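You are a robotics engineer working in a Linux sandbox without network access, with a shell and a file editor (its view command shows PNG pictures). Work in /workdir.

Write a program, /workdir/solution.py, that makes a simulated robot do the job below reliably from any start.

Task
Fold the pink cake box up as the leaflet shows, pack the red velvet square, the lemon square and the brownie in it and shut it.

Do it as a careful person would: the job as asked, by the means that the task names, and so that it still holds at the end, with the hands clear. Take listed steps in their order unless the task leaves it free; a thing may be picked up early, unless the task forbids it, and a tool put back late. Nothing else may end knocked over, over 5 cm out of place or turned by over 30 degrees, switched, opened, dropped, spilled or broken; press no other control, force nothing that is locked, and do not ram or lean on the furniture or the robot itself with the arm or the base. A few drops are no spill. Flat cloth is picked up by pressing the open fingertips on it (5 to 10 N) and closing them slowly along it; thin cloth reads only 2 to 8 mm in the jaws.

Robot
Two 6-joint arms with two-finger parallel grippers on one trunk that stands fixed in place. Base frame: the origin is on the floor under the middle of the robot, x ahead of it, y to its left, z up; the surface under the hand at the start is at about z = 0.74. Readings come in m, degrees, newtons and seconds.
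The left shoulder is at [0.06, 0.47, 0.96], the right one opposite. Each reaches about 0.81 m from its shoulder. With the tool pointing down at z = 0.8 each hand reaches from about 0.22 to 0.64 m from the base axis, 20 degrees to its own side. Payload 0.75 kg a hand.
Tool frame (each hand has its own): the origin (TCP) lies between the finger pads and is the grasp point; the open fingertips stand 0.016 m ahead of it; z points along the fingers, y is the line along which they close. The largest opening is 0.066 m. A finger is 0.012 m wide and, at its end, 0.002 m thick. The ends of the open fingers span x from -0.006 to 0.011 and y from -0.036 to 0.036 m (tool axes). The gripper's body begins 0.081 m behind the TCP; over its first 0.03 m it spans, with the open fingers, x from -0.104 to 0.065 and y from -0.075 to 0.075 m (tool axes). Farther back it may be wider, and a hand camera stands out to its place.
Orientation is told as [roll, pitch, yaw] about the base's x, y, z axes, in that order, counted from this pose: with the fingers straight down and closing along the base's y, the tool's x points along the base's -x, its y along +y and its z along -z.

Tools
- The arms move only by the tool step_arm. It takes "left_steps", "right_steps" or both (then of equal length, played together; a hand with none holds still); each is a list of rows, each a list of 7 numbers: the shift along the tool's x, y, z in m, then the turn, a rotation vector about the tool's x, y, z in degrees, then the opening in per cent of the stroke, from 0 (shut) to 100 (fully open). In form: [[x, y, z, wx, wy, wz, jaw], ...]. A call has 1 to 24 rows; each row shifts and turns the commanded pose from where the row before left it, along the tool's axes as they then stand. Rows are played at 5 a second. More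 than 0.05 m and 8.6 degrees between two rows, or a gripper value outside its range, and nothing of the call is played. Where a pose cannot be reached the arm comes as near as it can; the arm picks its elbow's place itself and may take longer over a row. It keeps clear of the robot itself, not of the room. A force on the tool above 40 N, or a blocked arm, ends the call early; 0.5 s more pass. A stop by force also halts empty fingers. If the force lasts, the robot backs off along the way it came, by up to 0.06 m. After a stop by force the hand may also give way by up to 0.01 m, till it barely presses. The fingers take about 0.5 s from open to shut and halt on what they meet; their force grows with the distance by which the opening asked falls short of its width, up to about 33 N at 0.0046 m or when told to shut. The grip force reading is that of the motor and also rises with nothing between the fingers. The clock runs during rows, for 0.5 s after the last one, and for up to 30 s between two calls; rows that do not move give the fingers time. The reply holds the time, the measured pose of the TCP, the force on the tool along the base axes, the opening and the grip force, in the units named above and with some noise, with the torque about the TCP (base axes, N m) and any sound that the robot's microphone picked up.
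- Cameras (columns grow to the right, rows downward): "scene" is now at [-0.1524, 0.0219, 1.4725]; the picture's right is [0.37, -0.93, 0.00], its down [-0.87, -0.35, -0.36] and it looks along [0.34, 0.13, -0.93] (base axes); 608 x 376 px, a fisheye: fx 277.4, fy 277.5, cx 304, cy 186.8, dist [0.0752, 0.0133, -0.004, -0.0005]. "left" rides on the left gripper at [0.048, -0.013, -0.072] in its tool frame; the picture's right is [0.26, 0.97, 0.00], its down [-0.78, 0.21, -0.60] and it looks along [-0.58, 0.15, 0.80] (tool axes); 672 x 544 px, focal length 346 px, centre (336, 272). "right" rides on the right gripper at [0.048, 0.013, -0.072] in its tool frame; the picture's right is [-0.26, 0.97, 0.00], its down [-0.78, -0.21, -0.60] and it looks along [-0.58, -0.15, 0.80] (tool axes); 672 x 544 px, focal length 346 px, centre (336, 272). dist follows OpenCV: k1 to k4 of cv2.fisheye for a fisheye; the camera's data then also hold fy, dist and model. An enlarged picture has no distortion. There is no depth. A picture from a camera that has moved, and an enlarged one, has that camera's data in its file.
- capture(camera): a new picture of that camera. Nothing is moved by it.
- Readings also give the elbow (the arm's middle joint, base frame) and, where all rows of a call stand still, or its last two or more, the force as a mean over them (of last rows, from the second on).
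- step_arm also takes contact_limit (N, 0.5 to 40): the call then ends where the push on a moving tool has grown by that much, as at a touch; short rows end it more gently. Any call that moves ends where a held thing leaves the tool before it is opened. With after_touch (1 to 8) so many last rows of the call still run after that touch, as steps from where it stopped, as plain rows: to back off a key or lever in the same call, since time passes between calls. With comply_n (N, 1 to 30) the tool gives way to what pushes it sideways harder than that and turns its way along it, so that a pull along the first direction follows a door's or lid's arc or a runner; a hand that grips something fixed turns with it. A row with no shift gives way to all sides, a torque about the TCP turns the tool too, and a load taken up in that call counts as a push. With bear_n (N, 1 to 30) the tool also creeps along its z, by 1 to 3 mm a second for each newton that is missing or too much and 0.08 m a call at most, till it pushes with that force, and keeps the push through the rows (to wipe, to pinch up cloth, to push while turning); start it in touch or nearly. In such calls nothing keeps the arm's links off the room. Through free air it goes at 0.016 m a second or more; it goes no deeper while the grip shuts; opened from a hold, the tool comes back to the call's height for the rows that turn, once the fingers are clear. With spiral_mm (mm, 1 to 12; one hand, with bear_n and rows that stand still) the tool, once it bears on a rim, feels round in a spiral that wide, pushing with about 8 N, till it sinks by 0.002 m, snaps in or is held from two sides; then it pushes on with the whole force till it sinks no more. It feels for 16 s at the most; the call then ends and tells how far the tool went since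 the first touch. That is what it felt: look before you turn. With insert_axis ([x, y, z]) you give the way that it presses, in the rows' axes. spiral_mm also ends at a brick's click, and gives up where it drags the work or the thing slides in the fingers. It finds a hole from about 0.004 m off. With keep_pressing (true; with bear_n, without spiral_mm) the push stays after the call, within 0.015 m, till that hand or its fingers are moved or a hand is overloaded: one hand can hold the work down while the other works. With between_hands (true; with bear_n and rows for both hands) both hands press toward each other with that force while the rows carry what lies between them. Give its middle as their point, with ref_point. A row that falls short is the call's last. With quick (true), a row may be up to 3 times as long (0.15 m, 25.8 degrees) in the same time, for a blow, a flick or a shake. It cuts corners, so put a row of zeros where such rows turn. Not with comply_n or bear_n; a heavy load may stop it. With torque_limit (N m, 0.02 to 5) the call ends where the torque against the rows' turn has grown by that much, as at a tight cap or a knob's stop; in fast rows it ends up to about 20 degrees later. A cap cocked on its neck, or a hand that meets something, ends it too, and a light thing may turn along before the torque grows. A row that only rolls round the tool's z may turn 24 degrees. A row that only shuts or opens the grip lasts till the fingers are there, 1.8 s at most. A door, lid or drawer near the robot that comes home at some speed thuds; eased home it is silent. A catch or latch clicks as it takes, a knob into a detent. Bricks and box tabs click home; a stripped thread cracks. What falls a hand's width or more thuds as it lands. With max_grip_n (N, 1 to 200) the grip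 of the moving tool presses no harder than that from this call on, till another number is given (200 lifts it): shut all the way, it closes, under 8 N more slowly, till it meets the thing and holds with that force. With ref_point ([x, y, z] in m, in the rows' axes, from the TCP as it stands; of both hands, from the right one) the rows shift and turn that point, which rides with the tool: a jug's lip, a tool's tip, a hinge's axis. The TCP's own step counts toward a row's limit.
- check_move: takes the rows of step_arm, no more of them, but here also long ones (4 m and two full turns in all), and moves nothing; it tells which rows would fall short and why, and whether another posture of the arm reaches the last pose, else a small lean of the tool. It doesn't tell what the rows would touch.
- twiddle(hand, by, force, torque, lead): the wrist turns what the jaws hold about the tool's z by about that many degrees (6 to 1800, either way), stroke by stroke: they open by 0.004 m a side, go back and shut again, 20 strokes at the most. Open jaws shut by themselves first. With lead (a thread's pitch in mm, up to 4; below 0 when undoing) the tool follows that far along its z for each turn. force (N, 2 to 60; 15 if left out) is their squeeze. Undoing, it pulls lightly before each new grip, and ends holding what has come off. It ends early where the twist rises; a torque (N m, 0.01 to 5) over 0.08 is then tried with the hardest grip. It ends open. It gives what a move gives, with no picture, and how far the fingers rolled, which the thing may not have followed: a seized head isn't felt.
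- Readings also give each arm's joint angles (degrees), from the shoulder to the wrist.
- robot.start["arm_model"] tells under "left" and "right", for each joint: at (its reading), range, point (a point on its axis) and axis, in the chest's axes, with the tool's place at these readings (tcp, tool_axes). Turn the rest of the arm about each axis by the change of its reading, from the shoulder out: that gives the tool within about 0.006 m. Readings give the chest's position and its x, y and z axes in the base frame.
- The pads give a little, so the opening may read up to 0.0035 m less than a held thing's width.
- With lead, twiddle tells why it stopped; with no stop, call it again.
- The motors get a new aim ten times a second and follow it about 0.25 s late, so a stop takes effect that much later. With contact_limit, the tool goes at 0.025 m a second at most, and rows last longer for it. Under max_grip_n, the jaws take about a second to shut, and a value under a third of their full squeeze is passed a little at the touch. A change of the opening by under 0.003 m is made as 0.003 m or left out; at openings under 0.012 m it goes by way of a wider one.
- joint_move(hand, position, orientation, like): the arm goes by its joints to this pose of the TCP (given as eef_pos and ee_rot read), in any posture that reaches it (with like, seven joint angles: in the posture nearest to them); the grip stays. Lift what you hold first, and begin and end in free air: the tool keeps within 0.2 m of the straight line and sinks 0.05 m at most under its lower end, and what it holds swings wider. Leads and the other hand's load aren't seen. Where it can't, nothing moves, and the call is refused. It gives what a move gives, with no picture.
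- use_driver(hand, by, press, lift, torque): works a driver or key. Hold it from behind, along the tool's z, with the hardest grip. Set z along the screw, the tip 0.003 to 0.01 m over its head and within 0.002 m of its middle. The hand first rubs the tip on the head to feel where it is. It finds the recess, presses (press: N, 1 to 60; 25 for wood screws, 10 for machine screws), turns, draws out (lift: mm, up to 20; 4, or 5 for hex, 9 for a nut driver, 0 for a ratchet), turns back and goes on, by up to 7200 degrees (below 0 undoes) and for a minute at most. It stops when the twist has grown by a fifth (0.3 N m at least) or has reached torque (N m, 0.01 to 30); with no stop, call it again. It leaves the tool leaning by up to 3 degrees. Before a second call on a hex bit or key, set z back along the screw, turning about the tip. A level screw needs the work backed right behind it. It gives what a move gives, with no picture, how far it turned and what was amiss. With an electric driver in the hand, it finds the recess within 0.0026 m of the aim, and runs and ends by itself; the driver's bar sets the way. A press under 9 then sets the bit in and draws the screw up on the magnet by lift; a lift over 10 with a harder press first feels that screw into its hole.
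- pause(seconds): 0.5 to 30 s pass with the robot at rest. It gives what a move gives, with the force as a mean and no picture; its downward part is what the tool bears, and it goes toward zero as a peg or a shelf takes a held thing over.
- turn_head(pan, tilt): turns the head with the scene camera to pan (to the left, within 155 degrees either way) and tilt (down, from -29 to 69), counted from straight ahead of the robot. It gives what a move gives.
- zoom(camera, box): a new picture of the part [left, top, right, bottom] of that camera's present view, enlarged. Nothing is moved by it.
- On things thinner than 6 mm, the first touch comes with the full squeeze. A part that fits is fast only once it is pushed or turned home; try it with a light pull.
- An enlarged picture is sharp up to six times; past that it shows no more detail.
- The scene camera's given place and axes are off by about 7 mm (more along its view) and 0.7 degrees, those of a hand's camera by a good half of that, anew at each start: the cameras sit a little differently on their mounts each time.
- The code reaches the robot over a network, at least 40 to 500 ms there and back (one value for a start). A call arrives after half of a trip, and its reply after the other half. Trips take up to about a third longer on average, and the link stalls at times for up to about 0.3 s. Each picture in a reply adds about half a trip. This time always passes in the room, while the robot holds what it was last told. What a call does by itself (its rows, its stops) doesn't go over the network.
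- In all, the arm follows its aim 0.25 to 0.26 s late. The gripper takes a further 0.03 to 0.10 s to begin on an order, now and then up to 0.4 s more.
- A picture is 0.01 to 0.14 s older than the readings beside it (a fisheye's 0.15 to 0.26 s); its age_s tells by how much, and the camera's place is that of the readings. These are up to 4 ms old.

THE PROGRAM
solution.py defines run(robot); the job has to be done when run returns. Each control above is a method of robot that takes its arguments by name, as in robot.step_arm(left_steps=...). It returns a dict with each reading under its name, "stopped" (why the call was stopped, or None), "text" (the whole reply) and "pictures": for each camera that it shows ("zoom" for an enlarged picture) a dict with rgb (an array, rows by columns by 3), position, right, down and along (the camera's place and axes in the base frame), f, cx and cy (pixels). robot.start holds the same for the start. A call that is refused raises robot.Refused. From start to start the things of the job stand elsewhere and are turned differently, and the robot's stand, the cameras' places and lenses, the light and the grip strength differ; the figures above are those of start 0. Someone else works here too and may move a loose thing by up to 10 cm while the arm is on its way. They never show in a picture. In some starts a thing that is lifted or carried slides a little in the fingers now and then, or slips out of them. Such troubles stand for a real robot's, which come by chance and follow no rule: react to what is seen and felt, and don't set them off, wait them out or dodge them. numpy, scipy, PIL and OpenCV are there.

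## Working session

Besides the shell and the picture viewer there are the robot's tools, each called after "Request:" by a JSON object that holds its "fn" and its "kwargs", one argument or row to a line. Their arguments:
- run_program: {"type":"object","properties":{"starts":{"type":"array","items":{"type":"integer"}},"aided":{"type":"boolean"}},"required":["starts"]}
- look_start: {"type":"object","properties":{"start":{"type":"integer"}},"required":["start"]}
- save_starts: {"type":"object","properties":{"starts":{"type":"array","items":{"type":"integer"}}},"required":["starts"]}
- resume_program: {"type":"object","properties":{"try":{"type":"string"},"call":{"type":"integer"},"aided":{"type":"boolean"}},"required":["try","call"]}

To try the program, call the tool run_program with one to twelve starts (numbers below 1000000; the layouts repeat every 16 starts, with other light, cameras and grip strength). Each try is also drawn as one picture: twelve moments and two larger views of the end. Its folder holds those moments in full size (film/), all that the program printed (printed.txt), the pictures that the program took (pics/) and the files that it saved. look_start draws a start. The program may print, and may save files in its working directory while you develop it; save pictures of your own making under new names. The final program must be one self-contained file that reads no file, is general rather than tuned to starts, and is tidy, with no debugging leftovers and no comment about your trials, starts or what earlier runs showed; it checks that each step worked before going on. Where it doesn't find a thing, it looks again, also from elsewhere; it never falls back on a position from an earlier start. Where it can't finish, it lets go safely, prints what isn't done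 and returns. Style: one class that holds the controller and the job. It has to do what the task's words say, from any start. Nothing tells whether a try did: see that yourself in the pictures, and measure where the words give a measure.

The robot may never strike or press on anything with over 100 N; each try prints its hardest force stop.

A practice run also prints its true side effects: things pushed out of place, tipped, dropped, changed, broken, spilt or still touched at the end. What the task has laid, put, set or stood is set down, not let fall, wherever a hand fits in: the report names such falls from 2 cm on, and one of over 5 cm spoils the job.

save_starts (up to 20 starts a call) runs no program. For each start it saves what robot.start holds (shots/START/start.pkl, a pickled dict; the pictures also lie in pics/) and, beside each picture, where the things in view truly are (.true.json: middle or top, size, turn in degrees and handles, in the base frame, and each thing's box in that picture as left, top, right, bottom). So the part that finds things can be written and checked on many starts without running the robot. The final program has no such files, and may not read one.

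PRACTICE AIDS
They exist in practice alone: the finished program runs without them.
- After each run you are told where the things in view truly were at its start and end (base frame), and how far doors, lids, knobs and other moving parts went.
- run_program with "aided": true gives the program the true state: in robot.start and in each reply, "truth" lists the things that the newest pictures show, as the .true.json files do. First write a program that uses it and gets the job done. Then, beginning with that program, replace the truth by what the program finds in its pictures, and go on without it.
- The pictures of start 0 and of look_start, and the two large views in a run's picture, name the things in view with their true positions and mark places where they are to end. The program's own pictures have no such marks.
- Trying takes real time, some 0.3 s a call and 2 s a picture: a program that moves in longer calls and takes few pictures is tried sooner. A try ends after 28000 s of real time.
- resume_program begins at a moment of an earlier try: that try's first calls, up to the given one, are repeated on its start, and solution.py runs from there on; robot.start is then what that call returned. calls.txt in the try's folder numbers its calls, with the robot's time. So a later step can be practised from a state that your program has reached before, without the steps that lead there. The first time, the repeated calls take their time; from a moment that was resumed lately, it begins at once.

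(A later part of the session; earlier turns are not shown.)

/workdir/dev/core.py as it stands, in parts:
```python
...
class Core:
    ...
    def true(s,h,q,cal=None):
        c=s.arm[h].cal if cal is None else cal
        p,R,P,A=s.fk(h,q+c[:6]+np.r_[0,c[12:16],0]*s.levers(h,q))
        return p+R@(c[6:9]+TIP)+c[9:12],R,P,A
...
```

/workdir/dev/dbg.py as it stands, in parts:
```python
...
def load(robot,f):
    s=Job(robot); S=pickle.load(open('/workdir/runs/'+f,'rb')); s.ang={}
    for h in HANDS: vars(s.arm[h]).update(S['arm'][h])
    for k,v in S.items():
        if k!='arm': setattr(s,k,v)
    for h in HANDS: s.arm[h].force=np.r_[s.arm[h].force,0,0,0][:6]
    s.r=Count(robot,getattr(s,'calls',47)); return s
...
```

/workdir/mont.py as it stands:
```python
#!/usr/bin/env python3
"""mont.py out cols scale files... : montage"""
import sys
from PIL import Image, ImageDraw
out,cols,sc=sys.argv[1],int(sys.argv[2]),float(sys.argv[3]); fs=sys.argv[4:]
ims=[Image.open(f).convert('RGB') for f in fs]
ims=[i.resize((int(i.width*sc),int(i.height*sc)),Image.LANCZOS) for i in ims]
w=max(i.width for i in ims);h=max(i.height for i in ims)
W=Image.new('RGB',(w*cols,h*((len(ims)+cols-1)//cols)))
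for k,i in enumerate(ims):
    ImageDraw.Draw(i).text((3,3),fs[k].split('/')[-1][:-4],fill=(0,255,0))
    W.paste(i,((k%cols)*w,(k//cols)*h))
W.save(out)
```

View /workdir/start0/pics/000_scene.png

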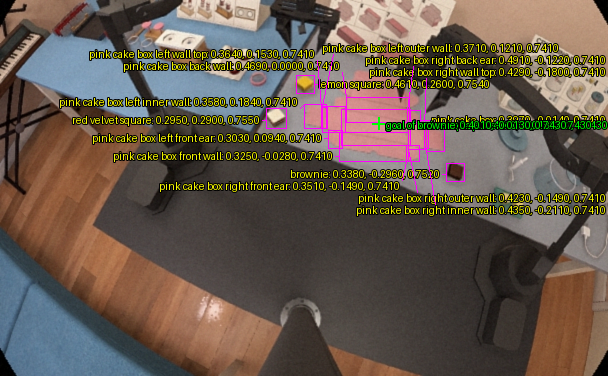

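```bash
cd /workdir && cat dev/mock.py dev/lab.py dev/top.py zs.sh; for i in 5 9 10 11 12 13 13a 14 15 16 17 18 19 20 21 22 23 24 25 26 27 28; do echo "--- e$i"; cat dev/e$i.py; done | cut -c1-260
```

```text
"""dry run of solution.py: perfect tracking, no pictures; prints clearances"""
import cv2,sys,os,pickle,numpy as np,itertools,traceback
from scipy.spatial import cKDTree
os.chdir('/tmp'); G={'__name__':'m'}; exec(compile(open('/workdir/solution.py').read(),'/workdir/solution.py','exec'),G)
def boxpts(x,y,z,d=10):
    A=[np.linspace(a,b,int((b-a)/d)+2) for a,b in(x,y,z)]; P=np.array(list(itertools.product(*A))); return P[((P==P.min(0))|(P==P.max(0))).any(1)]
BODY=np.vstack([boxpts((-38,22),(-75,75),(-123,-97)),boxpts((22,66),(-24,24),(-115,-92)),boxpts((-122,-70),(-22,22),(-162,-113)),boxpts((-70,20),(-25,25),(-162,-123)),boxpts((-32,32),(-32,32),(-250,-162),15)])
def cloud(s,h,q,jaw):
    F=[(x,g*(jaw*.33+y),-d) for d in range(0,97,8) for g in(1,-1) for x in(-4.9-.35*min(d,70),0,4.9+.25*min(d,70)) for y in(.09*min(d,60),2.2+.42*min(d,55))]
    p,R,P,A=s.true(h,q); return p+np.vstack([BODY,F])@R.T/1000,len(BODY),P
class Mock:
    class Refused(Exception): pass
    def __init__(m):
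        m.start=pickle.load(open('/workdir/shots/7/start.pkl','rb')); m.start['truth']=[]; m.n=0
    def reply(m):
        m.n+=1; r=dict(m.start); r['stopped']=None; r['text']='time'
        for h in G['HANDS']:
            q=m.s.arm[h].q; p,R=m.s.fk(h,q)[:2]; r[h+'_eef_pos']=p; r[h+'_ee_rot']=G['R2rpy'](R); r[h+'_joint angles']=np.degrees(np.insert(q,2,0)); r[h+'_opening']=m.s.arm[h].jaw*.00066
        return r
    def __getattr__(m,k): return lambda **kw:m.reply()
m=Mock(); old=G['load']; seen={}
def load(robot,f):
    m.s=s=old(robot,f); s.resync=lambda h:None; s.last=m.reply(); s.snap=lambda h:None; play=s.play
    def checked(paths,hold=0,**kw):
        fr=traceback.extract_stack(); where=' < '.join(f'{f.name}:{f.lineno}' for f in fr[-2:0:-1][:3])
        for k in range(max(map(len,paths.values()))):
            C={h:cloud(s,h,*(paths[h][min(k,len(paths[h])-1)][:2] if h in paths else (s.arm[h].q,s.arm[h].jaw))) for h in G['HANDS']}
            D={'hands':(cKDTree(C['left'][0]).query(C['right'][0],distance_upper_bound=.03)[0].min(),.015)}
            for h,(X,n,P) in C.items():
                D[h+' body-table']=(X[:n,2].min()-.74,.012); D[h+' platform']=(np.maximum(X[:,0]-.185,X[:,2]-.843).min(),.006)
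                if h in paths:
                    q=paths[h][min(k,len(paths[h])-1)][0]; D[h+' j4(deg)']=(abs(np.degrees(q[4]))/1e3,.014); L=s.arm[h].lim; g=np.degrees(np.minimum(q-L[:,0],L[:,1]-q)); D[h+' limit%d(deg)'%g.argmin()]=(g.min()/1e3,.008)
                    for nm,(Q,t) in G['poses'](s.ang).items():
                        if Q[2,2]<.97:
                            Y=((X[:None if 'fly' in where else n]-s.B(0,0))@s.Rb*1000-t)@Q; poly=np.array(G['PANELS'][nm][3],'f4'); near=Y[np.abs(Y[:,2]-1.4)<8]
                            ins=[y for y in near if cv2.pointPolygonTest(poly,(float(y[0]),float(y[1])),True)>-3]
                            if ins: D[h+' body-'+nm]=(min(abs(y[2]-1.4) for y in ins)/1e3,.008)
            for k2,(d,lim) in D.items():
                if d<lim: seen[k2,where]=min(seen.get((k2,where),1),d)
        play(paths,hold,**kw)
    s.play=checked; return s
G['load']=load; G['print']=(lambda *a,**k:None) if len(sys.argv)<2 else print; G['MOCK']=True
try: G['run'](m); print('mock ok',m.n,'calls')
finally:
    for (k,w),d in seen.items(): print('CLEAR %s %.0f mm @ %s'%(k,d*1e3,w))
"""offline helper: exec(open('dev/lab.py').read()) gives s with a loaded state"""
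import pickle,numpy as np
src=''.join(open('/workdir/dev/%s.py'%n).read() for n in('core','pnp2','model','steps','dbg')); exec(src)
class _R:
    Refused=Exception; start=pickle.load(open('/workdir/shots/7/start.pkl','rb'))
s=load(_R(),'044_start7/c.pkl')
def trace(h,W,seed=None):
    best=None
    for q0 in([[45,10,85,0,b,r] for b in(60,-40) for r in(-120,0,120)] if seed is None else [seed]):
        q=np.radians(q0); Q=[]; E=0
        for w in W:
            for _ in range(2): q,e=s.ik(h,w[0],w[1],q)
            Q.append(np.degrees(q)); E=max(E,e)
        Q=np.array(Q); c=E*1e4+np.abs(np.diff(Q,axis=0)).max()/10+np.abs(Q[:,3]).max()/100
        if best is None or c<best[0]: best=(c,E,Q)
    return best[1],best[2]
def brief(h,W):
    E,Q=trace(h,W); return 'err %.3f '%E+' '.join('%d..%d'%(a,b) for a,b in zip(Q[0],Q[-1]))+' min|j4| %d jump %d'%(np.abs(Q[:,4]).min(),np.abs(np.diff(Q,axis=0)).max())
import pickle,json,numpy as np,cv2,sys
ims=[]
for n in range(16):
    S=pickle.load(open(f'/workdir/shots/{n}/start.pkl','rb')); c=S['pictures']['scene']
    xs=np.arange(.8,.12,-.0025); ys=np.arange(.55,-.55,-.0025)
    X=np.stack(np.broadcast_arrays(xs[:,None],ys[None],.741),-1)-c['position']
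    x=np.stack([X@c['right'],X@c['down']],-1)/(X@c['along'])[...,None]
    uv=cv2.fisheye.distortPoints(x.reshape(1,-1,2),np.array([[c['f'],0,c['cx']],[0,c['fy'],c['cy']],[0,0,1]]),np.array(c['dist'])).reshape(x.shape).astype('f4')
    im=cv2.remap(c['rgb'],uv[...,0],uv[...,1],cv2.INTER_CUBIC); cv2.putText(im,str(n),(5,20),0,.6,(0,255,0),2)
    for xx in(.2,.4,.6): cv2.line(im,(0,int((.8-xx)/.0025)),(8,int((.8-xx)/.0025)),(255,255,0))
    cv2.line(im,(220,262),(220,272),(255,255,0))
    ims.append(im)
cv2.imwrite('/tmp/top.png',np.vstack([np.hstack(ims[k:k+4]) for k in range(0,16,4)])[...,::-1])
#!/bin/bash
# zs.sh run first count [cols scale]: montage of zoom pictures of a run
cd /workdir; f=($(ls runs/$1_*/pics/*_zoom.png)); python3 mont.py /tmp/m.png ${4:-3} ${5:-0.7} ${f[@]:$2:$3}; echo ${#f[@]}
--- e5
def run(robot):
    s=load(robot,'008_start7/state.pkl')
    pin(s,'right',0,0,tilt=35)
    R=s.tool('left',40,-90,-90); W=lambda v,z:(fp(s.B(24,v,z),R,1),R,100)
    s.go(left=[W(234,60),W(234,15)]); s.settle('left')
    f=lambda:s.inB(s.tip('left')[0]+s.tip('left')[1][:,1]*.033)
    for z in (3,0,-2):
        s.go(left=[W(234,z)],hold=2); print(z,f(),s.last['left_ft_force'])
    for v in (229,227,225,223):
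        s.go(left=[W(v,0)],hold=2); print(v,f(),s.last['left_ft_force'])
    rep(s,'edge',cam='left')
    for a in (5,10,20,30):
        r=50; s.go(left=[W(173+r*np.cos(np.radians(a)),1+r*np.sin(np.radians(a)))],step=.003,hold=1); print(a,f(),s.last['left_ft_force']); rep(s,a,cam='left')
    rep(s,'end',(0,150,20))
    pickle.dump(s.state(),open('state.pkl','wb'))
--- e9
def arc(s,h,u,vh,rad,top,F,tilt=15,cam=None):
    g=SIDE[h]; o=HANDS[h=='left']; R=s.tool(h,tilt,-90,-90); W=lambda v,z:(fp(s.B(u,g*v,z),R,g),R,100); v=vh+rad
    f=lambda:s.inB(s.tip(h)[0]+s.tip(h)[1][:,1]*.033*g)
    z0=2.2*np.sin(np.radians(tilt)); print('arc',h,u,v,tilt,F,top)
    s.go(**{h:[W(v+3,60),W(v+3,7)]}); s.settle(h,tol=.0008)
    s.go(**{h:[W(v+3,z0-.5)]},step=.002,hold=1)
    s.go(**{h:[W(v,z0)]},step=.001,hold=1); print(f(),s.last[h+'_ft_force'])
    f0=s.arm[o].force.copy()
    for th in range(0,top+1,5):
        t=np.radians(th); s.arm[h].force=s.Rb@[0,-g*F*np.cos(t),-F*np.sin(t)]; s.arm[o].force=f0+s.Rb@[0,g*F*np.cos(t)*.6,0]
        s.play({h:s.line(h,[W(vh+rad*np.cos(t),z0+rad*np.sin(t))],.003,5),o:[(s.arm[o].q,0)]})
        if th%15==0: rep(s,f'{th} {f()} {s.last[h+"_ft_force"]}',cam=h,short=True)
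    s.arm[h].force=np.zeros(3); s.arm[o].force=f0
    s.play({h:s.line(h,[W(vh+(rad+8)*np.cos(t),z0+(rad+8)*np.sin(t)),W(vh+(rad+8)*np.cos(t),rad+30),W(v,rad+30)],.01,5),o:[(s.arm[o].q,0)]}); rep(s,'rel',cam=h,short=True)
def run(robot):
    s=load(robot,'008_start7/state.pkl')
    pin(s,'right',70,40,tilt=35,F=12)
    arc(s,'left',68,105,39,60,8)
    unpin(s,'right',20); pin(s,'right',-70,40,tilt=35,F=12)
    arc(s,'left',-68,105,39,105,8)
    unpin(s,'right',20); pin(s,'right',0,40,tilt=35,F=12)
    arc(s,'left',24,169,58.6,120,6)
    rep(s,'end')
    pickle.dump(s.state(),open('state.pkl','wb'))
--- e10
def arc(s,h,u,vh,rad,top,F,tilt=15,cam=None):
    g=SIDE[h]; o=HANDS[h=='left']; R=s.tool(h,tilt,-90,-90); W=lambda v,z:(fp(s.B(u,g*v,z),R,g),R,100); v=vh+rad
    f=lambda:s.inB(s.tip(h)[0]+s.tip(h)[1][:,1]*.033*g)
    z0=2.2*np.sin(np.radians(tilt)); print('arc',h,u,v,tilt,F,top)
    s.go(**{h:[W(v+3,60),W(v+3,7)]}); s.settle(h,tol=.0008)
    s.go(**{h:[W(v+3,z0-.5)]},step=.002,hold=1)
    s.go(**{h:[W(v,z0)]},step=.001,hold=1); print(f(),s.last[h+'_ft_force'])
    f0=s.arm[o].force.copy()
    for th in range(0,top+1,5):
        t=np.radians(th); s.arm[h].force=s.Rb@[0,-g*F*np.cos(t),-F*np.sin(t)]; s.arm[o].force=f0+s.Rb@[0,g*F*np.cos(t)*.6,0]
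        s.play({h:s.line(h,[W(vh+rad*np.cos(t),z0+rad*np.sin(t))],.003,5),o:[(s.arm[o].q,0)]})
        if th%15==0: rep(s,f'{th} {f()}',cam=h,short=True)
    s.arm[h].force=np.zeros(3); s.arm[o].force=f0
    s.play({h:s.line(h,[W(vh+(rad+8)*np.cos(t),z0+(rad+8)*np.sin(t)),W(vh+(rad+8)*np.cos(t),rad+30),W(v,rad+30)],.01,5),o:[(s.arm[o].q,0)]}); rep(s,'rel',cam=h,short=True)
def run(robot):
    s=load(robot,'008_start7/state.pkl')
    pin(s,'right',70,0,tilt=40,F=12)
    arc(s,'left',68,105,39,45,8)
    mark(s,'a')
    h='left'; R=s.tool(h,50,-90,-90); W=lambda v,z:(s.B(68,v,z),R,0); A=lambda th,r=28:W(105+r*np.cos(np.radians(th))+3*np.sin(np.radians(th)),1.4+r*np.sin(np.radians(th))-3*np.cos(np.radians(th)))
    s.go(left=[W(165,40),W(160,7)]); s.settle(h)
    s.go(left=[W(132,7)],step=.005)
    for top in (75,90,105,120,135,150,165):
        s.go(left=[A(t) for t in range(top-45,top+1,15)],step=.005,hold=2); rep(s,f'push {top} {s.inB(s.tip(h)[0])} {s.last["left_ft_force"]}',cam=h,short=True)
        s.go(left=[A(t) for t in range(top,top-61,-15)],step=.005,hold=2); rep(s,f'   back {s.last["left_ft_force"]}',cam=h,short=True)
    s.r.pause(seconds=20); rep(s,'wait',cam=h,short=True)
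    mark(s,'b'); rep(s,'end')
--- e11
def run(robot):
    s=load(robot,'008_start7/state.pkl'); h='left'
    c=s.r.capture(camera='scene')['pictures']['scene'] if 'MOCK' not in globals() else dict(position=[-.15,0,1.47])
    P=np.array([.36,.0,.86]); d=unit(P-c['position']); out=[]
    s.go(right=[([.3,-.3,.95],rpy2R([0,0,0]))])
    z=unit(np.cross(d,[0,0,1])); z*=-np.sign(z[1]); z=unit(z+[.3,0,-.25]); z=unit(z-d*(z@d))
    for y,jaw in((-np.cross(z,d),0),(-np.cross(z,d),100),(-d,0)):
        R=frame(z,y); print(R2rpy(R))
        s.go(left=[(P+[0,-.05,.03],R,jaw)],hold=4)
        if 'MOCK' in globals(): continue
        r=s.r.zoom(camera='scene',box=scene_box(s,s.tip(h)[0]-.11*z,60))['pictures']['zoom']; out.append((r,s.tip(h)))
    pickle.dump(out,open('grip.pkl','wb'))
--- e12
def run(robot):
    s=load(robot,'008_start7/state.pkl'); rep(s,'start')
    s.slide([.37,0,0]); rep(s,'slid',use=True)
    s.fly(**{h:s.W(h,(0,250,130),s.ori(h,(0,10),x=(-1,0,0))) for h in HANDS}); rep(s,'clear',use=True,half=80); mark(s,'a')
--- e13
def run(robot):
    s=load(robot,'019_start7/a.pkl'); h='left'
    s.press(F=20,right=(20,-45,s.ori('right',(8,38),x=(0,1,0)),0))
    R=s.ori(h,(-12,12),y=(1,0,0))
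    for F,A in((8,[[0,0],[3,6,9,12,15,18,21,24,27,30]]),(14,[[0,0],[3,6],[8,10],[12,14],[16,18],[20,22],[24,26],[28,30],[35,40,45]])):
        seat(s,h,R,(-102,65),(-1,0),jaw=100)
        for a in A: turn(s,h,R,(-44,65),(-1,0),58,a,F,out=.8,jaw=100); rep(s,f'{a[-1]} {s.last["left_ft_force"]}')
        s.arm[h].force=np.zeros(3); s.go(left=[s.W(h,(-98,65,52),R,100,(1,0,-.3),1),s.W(h,(-108,65,45),R,100,(1,0,-.3),1)],step=.006); relax(s); rep(s,'rel',use=True); mark(s,'a')
        if s.ang.get('front',0)>4: break
--- e13a
import itertools
def boxpts(x,y,z): return np.array(list(itertools.product(x,y,z)))
BODY=np.vstack([boxpts((-38,22),(-75,75),(-123,-97)),boxpts((22,66),(-24,24),(-115,-92)),boxpts((-122,-70),(-22,22),(-162,-113))])/1000
def run(robot):
    s=load(robot,'019_start7/a.pkl'); h='left'
    for lean,z in(((-12,12),10),((-12,12),20),((-12,12),30),((0,10),10),((-30,10),10),((-30,10),40)):
        R=s.ori(h,lean,y=(1,0,0)); s.fly(z=60,**{h:s.W(h,(-40,60,z),R,40)}); d=s.arm[h].cmd[1].T@[-.005,0,0]
        X=s.arm[h].cmd[0]+(BODY+TIP)@s.arm[h].cmd[1].T; k=np.argsort(X[:,0]+X[:,2])[0]
        if not MOCK: print(lean,z,X[k],s.r.check_move(left_steps=[[*d,0,0,0,40]]*24)['text'][:200])
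--- e14
def run(robot):
    s=load(robot,'019_start7/a.pkl'); h='left'
    s.press(F=12,right=(20,-45,s.ori('right',(8,38),x=(0,1,0)),0))
    R=s.ori(h,(-12,12),y=(1,0,0)); D=lambda t:drift(s,h,'front',(-44,65),(-1,0),t)
    seat(s,h,R,(-102,65),(-1,0),jaw=100); D('seat')
    for a in (0,1.5,3,4.5,6,8,10,12,14,16,18,20,23,26,30):
        turn(s,h,R,(-44,65),(-1,0),58,[a],8,out=.8,jaw=100); D(a)
        if a==8: s.last=s.r.pause(seconds=5); D('pause')
        if a>8 and s.ang.get('front',9)<1: break
--- e15
def run(robot):
    s=load(robot,'019_start7/a.pkl'); h='left'
    prise(s,h,(-102,75),(-1,0),66,35,flip=-1,show=peek(s,h,'front')); rep(s,'front',use=True)
    prise(s,h,(151,145),(0,1),58,30,flip=1,side=-32,lift=3,grip=10,N=14,show=peek(s,h,'Lwing')); rep(s,'wing',use=True)
    mark(s,'a')
--- e16
def run(robot):
    s=load(robot,'019_start7/a.pkl')
    prise(s,'left',(-102,75),(-1,0),66,21,flip=-1,N=20,grip=16)
    s.fly(left=s.W('left',(-40,200,110),s.ori('left',(-10,20),y=(1,0,0)))); rep(s,'front',use=True); h='right'
    prise(s,h,(151,145),(0,1),58,28,flip=1,side=-30,lift=3,grip=10,N=14); rep(s,'wing',use=True)
    mark(s,'a')
    backwall(s,h,show=lambda t:rep(s,t)); mark(s,'b')
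--- e17
def run(robot):
    s=load(robot,'025_start7/a.pkl'); h='right'; sh=lambda t:rep(s,t)
    backwall(s,h,show=sh); rep(s,'b',use=True); mark(s,'b')
    frontwall(s,h,4,80,-15,show=sh); rep(s,'c',use=True); mark(s,'c')
    frontwall(s,h,40,152,18,show=sh); rep(s,'d',use=True); mark(s,'d')
--- e18
def run(robot):
    s=load(robot,'025_start7/a.pkl'); h='left'; sh=lambda t:rep(s,t)
    s.fly(right=s.W('right',(60,260,150),s.ori('right',(-10,20),y=(1,0,0))))
    prise(s,h,(-102,75),(-1,0),66,52,flip=-1,side=12,N=18,grip=16,show=sh); rep(s,'b',use=True); mark(s,'b')
    rollwall(s,h,s.ang.get('front',25) if not MOCK else 25,150,show=sh); rep(s,'c',use=True); mark(s,'c')
--- e19
def run(robot):
    s=load(robot,'028_start7/c.pkl'); sh=lambda t:rep(s,t)
    backwall(s,'right',show=sh); rep(s,'a',use=True); mark(s,'a')
--- e20
def run(robot):
    s=load(robot,'029_start7/a.pkl'); sh=lambda t:rep(s,t); s.ang.update(front=68,back=81)
    home(s,*HANDS); s.resync('left'); s.resync('right'); rep(s,'home',use=True); mark(s,'a')
    for h,o in(HANDS,HANDS[::-1]):
        off=hold(s,o)
        for f in(1,0): ear(s,h,f,show=sh if h=='left' else None); rep(s,'ear',use=True)
        off(); home(s,*HANDS); rep(s,h,use=True); mark(s,h)
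--- e21
def run(robot):
    s=load(robot,'031_start7/right.pkl'); sh=lambda t:rep(s,t,at=(0,-120,40),half=55); h,o='right','left'
    off=hold(s,o); edgelift(s,h); sh('lift'); mark(s,'a')
    sidewall(s,h,18 if MOCK else s.ang['Router'],show=sh); mark(s,'b')
    off(); home(s,*HANDS); rep(s,h,use=True); mark(s,'c')
--- e22
def run(robot):
    s=load(robot,'033_start7/c.pkl'); sh=lambda t:rep(s,t,at=(0,0,40),half=65); h,o='left','right'
    seat(s,o); rep(s,'seat',use=True); home(s,o)
    off=hold(s,o,v=54,jaw=40); edgelift(s,h); sh('lift'); assert MOCK or s.ang["Louter"]>8; mark(s,'a')
    sidewall(s,h,18 if MOCK else s.ang['Louter']); sh('side'); 
    pushwall(s,h,True,show=sh);  mark(s,'b')
    off(); home(s,o); seat(s,h); sh('seat'); home(s,h); rep(s,h,use=True); mark(s,'c')
--- e23
def run(robot):
    s=load(robot,'037_start7/p.pkl'); sh=lambda t:rep(s,t,at=(0,60,40),half=65); h,o='left','right'
    rep(s,'go',use=True)
    off=hold(s,o,v=54,jaw=40); scoop(s,h,show=sh); assert MOCK or s.ang["Louter"]>15; mark(s,'a')
    sidewall(s,h,35 if MOCK else s.ang['Louter']); sh('side'); 
    pushwall(s,h,True,show=sh);  mark(s,'b')
    off(); home(s,o); seat(s,h); sh('seat'); home(s,h); rep(s,h,use=True); mark(s,'c')
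--- e24
def run(robot):
    s=load(robot,'040_start7/a.pkl'); sh=lambda t:rep(s,t,at=(0,100,40),half=42); h,o='left','right'
    sidewall(s,h,s.ang['Louter'],show=sh)
--- e25
def run(robot):
    s=load(robot,'040_start7/a.pkl'); sh=lambda t:rep(s,t,at=(0,100,40),half=42); h,o='left','right'
    sidewall(s,h,31,12,show=sh); mark(s,'d')
    s.lift(o,z=100); home(s,o); seat(s,h); home(s,h); rep(s,h,use=True); mark(s,'c')
--- e26
def run(robot):
    s=load(robot,'045_start7/m.pkl'); sh=lambda t:rep(s,t,at=(40,0,90),half=80); h='left'
    def look(**k): home(s,*HANDS); rep(s,'look',use=True); MOCK and s.ang.update(k)
    flap(s); sh('off'); look(flap=65); mark(s,'a')
    wings(s,show=sh); look(Lwing=53,Rwing=53); mark(s,'b')
    vclose(s,show=sh); look(Lwing=100,Rwing=100); mark(s,'c')
--- e27
def run(robot):
    s=load(robot,'051_start7/c.pkl'); sh=lambda t:rep(s,t,at=(0,0,60),half=65); h='left'
    def look(**k): home(s,*HANDS); rep(s,'look',use=True); MOCK and s.ang.update(k)
    shut(s,show=sh); look(); mark(s,'e')
--- e28
def run(robot):
    s=load(robot,'052_start7/e.pkl'); sh=lambda t:rep(s,t,at=(0,0,60),half=50); h='left'
    def look(**k): home(s,*HANDS); rep(s,'look',at=(0,0,60),half=50,use=True); MOCK and s.ang.update(k)
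    presslid(s,show=sh); look(); print(s.ang); s.r.pause(seconds=30); look(); print(s.ang); mark(s,'e')
```

```bash
cd /workdir && cat > /tmp/a.py <<'E'
import pickle,glob,numpy as np,cv2
F=sorted(glob.glob('runs/*/v*.pk')); L=[]
for f in F:
    d=pickle.load(open(f,'rb')); 
    if d['tag'] in('look','home','left','right','clear','a','b','c','front','wing','seat','go') and d['pic']['rgb'].shape[0]==608: L.append(f); print(f[5:8],f[-6:-3],d['tag'],int(d['pic']['f']),end=' | ')
print(len(L))
ims=[]
for f in ['runs/031_start7/v155.pk','runs/031_start7/v212.pk']+[x for x in L if x.startswith('runs/051')][:4:3]:
    d=pickle.load(open(f,'rb')); I=d['pic']['rgb'].astype('f4'); I=cv2.GaussianBlur(I,(0,0),.7)
    p=(I[...,0]-I[...,1])/(I.sum(2)+20); q=(I[...,2]-I[...,1])/(I.sum(2)+20)
    ims.append(np.vstack([d['pic']['rgb'][100:520,:,::-1],np.repeat(np.clip(p*1600,0,255).astype('u1')[100:520,:,None],3,2)]))
cv2.imwrite('/tmp/m.png',np.hstack(ims[1:]))
E
python3 /tmp/a.py
```

```text
019 057 clear 1003 | 021 071 seat 1124 | 024 088 front 1124 | 024 116 wing 1126 | 025 069 front 1124 | 025 076 wing 1126 | 027 102 b 1125 | 027 126 c 1123 | 028 099 b 1125 | 028 118 c 1127 | 029 150 a 1127 | 030 189 left 1121 | 030 215 right 1122 | 031 155 home 1124 | 031 188 left 1127 | 031 212 right 1127 | 033 254 right 1127 | 035 261 seat 1127 | 036 262 seat 1127 | 037 263 seat 1127 | 038 276 go 1127 | 039 276 go 1127 | 040 276 go 1127 | 040 322 seat 1249 | 040 324 left 1128 | 042 263 seat 1127 | 042 326 left 1127 | 044 323 left 1128 | 045 335 look 1125 | 046 349 look 1125 | 046 368 look 1124 | 047 390 look 1123 | 049 387 look 1123 | 049 405 look 1122 | 050 411 look 1122 | 051 338 look 1128 | 051 348 look 1126 | 051 361 look 1126 | 051 374 look 1124 | 051 389 look 1126 | 051 412 look 1127 | 052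 409 look 1127 | 053 419 look 1655 | 053 422 look 1655 | 44
```

View /tmp/m.png

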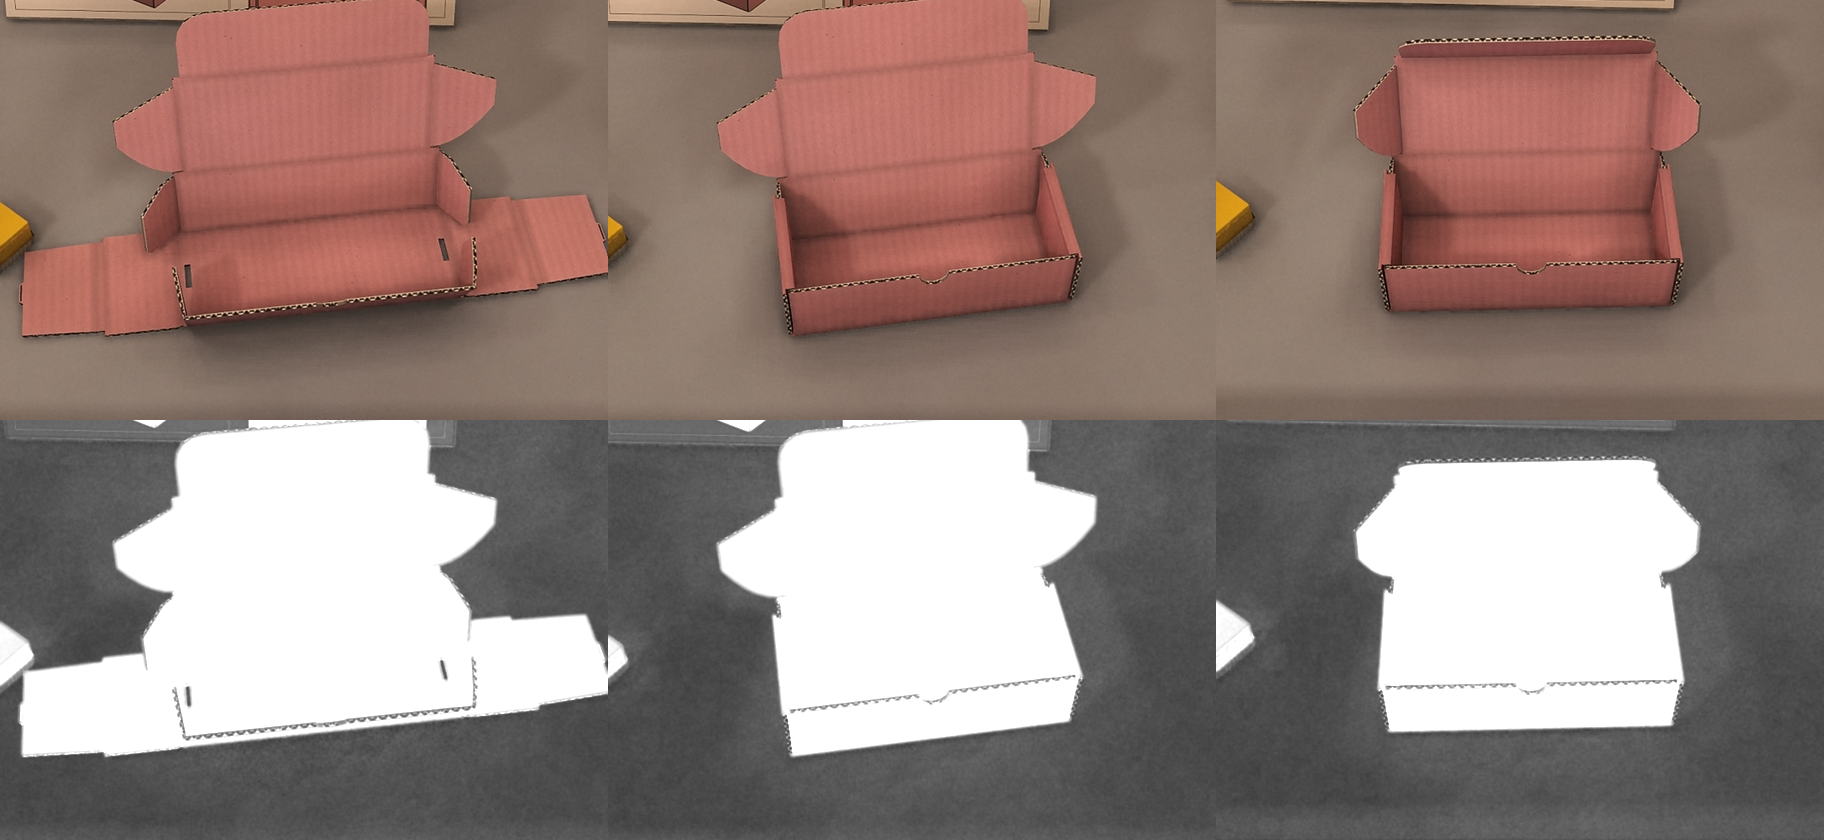

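```bash
mkdir -p /workdir/src /workdir/d2 && cd /workdir
python3 - <<'E'
import json,glob,numpy as np
for n in range(16):
    T=json.load(open(glob.glob(f'/workdir/shots/{n}/pics/*scene.true.json')[0])); T=T if isinstance(T,list) else T.get('things',T)
    if n==0: print([t for t in T if 'brownie' in t['name']], [t['name'] for t in T if 'pink' not in t['name']])
    o=[]
    for t in T:
        if t['name']=='pink cake box' or 'pink' not in t['name']:
            c=t.get('centre',t.get('top')); o.append('%s %d,%d %s'%(t['name'][:6],c[0]*1e3,c[1]*1e3,round(t['yaw']) if 'yaw' in t else ''))
    print(n,' | '.join(o))
E
python3 dev/top.py
```

```text
[{'name': 'brownie', 'centre': [0.338, -0.296, 0.752], 'size': [0.046, 0.046, 0.025], 'yaw': -91.0, 'tilt': 0, 'foot_top_z': [0.74, 0.765], 'box': [446, 163, 464, 181]}] ['red velvet square', 'lemon square', 'brownie']
0 pink c 397,-14 -79 | red ve 295,290 57 | lemon  461,260 -25 | browni 338,-296 -91
1 pink c 399,19 -85 | red ve 498,305 150 | lemon  528,227 -46 | browni 497,-285 37
2 pink c 331,67 -70 | red ve 415,312 -31 | lemon  556,323 -55 | browni 433,-281 74
3 pink c 350,-27 -76 | red ve 345,232 17 | lemon  465,226 -23 | browni 602,-301 108
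4 pink c 344,-13 -74 | red ve 379,278 -54 | lemon  470,243 -130 | browni 396,-290 150 | push p 430,473 -90
5 pink c 335,10 -100 | red ve 286,252 4 | lemon  524,233 53 | browni 480,-317 -157
6 pink c 334,-56 -74 | red ve 399,254 -17 | lemon  297,242 77 | browni 281,-306 -174
7 pink c 347,-11 -82 | red ve 338,334 145 | lemon  418,264 124 | browni 433,-307 -84
8 pink c 413,-35 -80 | red ve 308,240 134 | lemon  501,222 172 | browni 337,-419 106
9 pink c 342,0 -70 | red ve 431,288 -36 | lemon  355,249 86 | browni 306,-290 -101
10 pink c 303,33 -88 | red ve 379,292 -137 | lemon  563,298 59 | browni 319,-297 73
11 pink c 319,-16 -82 | red ve 329,267 -53 | lemon  465,267 84 | browni 424,-316 -95
12 pink c 322,-63 -51 | red ve 284,225 105 | lemon  474,258 -20 | browni 246,-279 -2
13 pink c 347,11 -114 | red ve 294,311 -76 | lemon  469,316 116 | browni 552,-286 126
14 pink c 402,35 -88 | red ve 496,223 -120 | lemon  522,317 -155 | browni 422,-312 91
15 pink c 350,75 -103 | red ve 542,236 -141 | lemon  487,317 -159 | browni 299,-285 21
```

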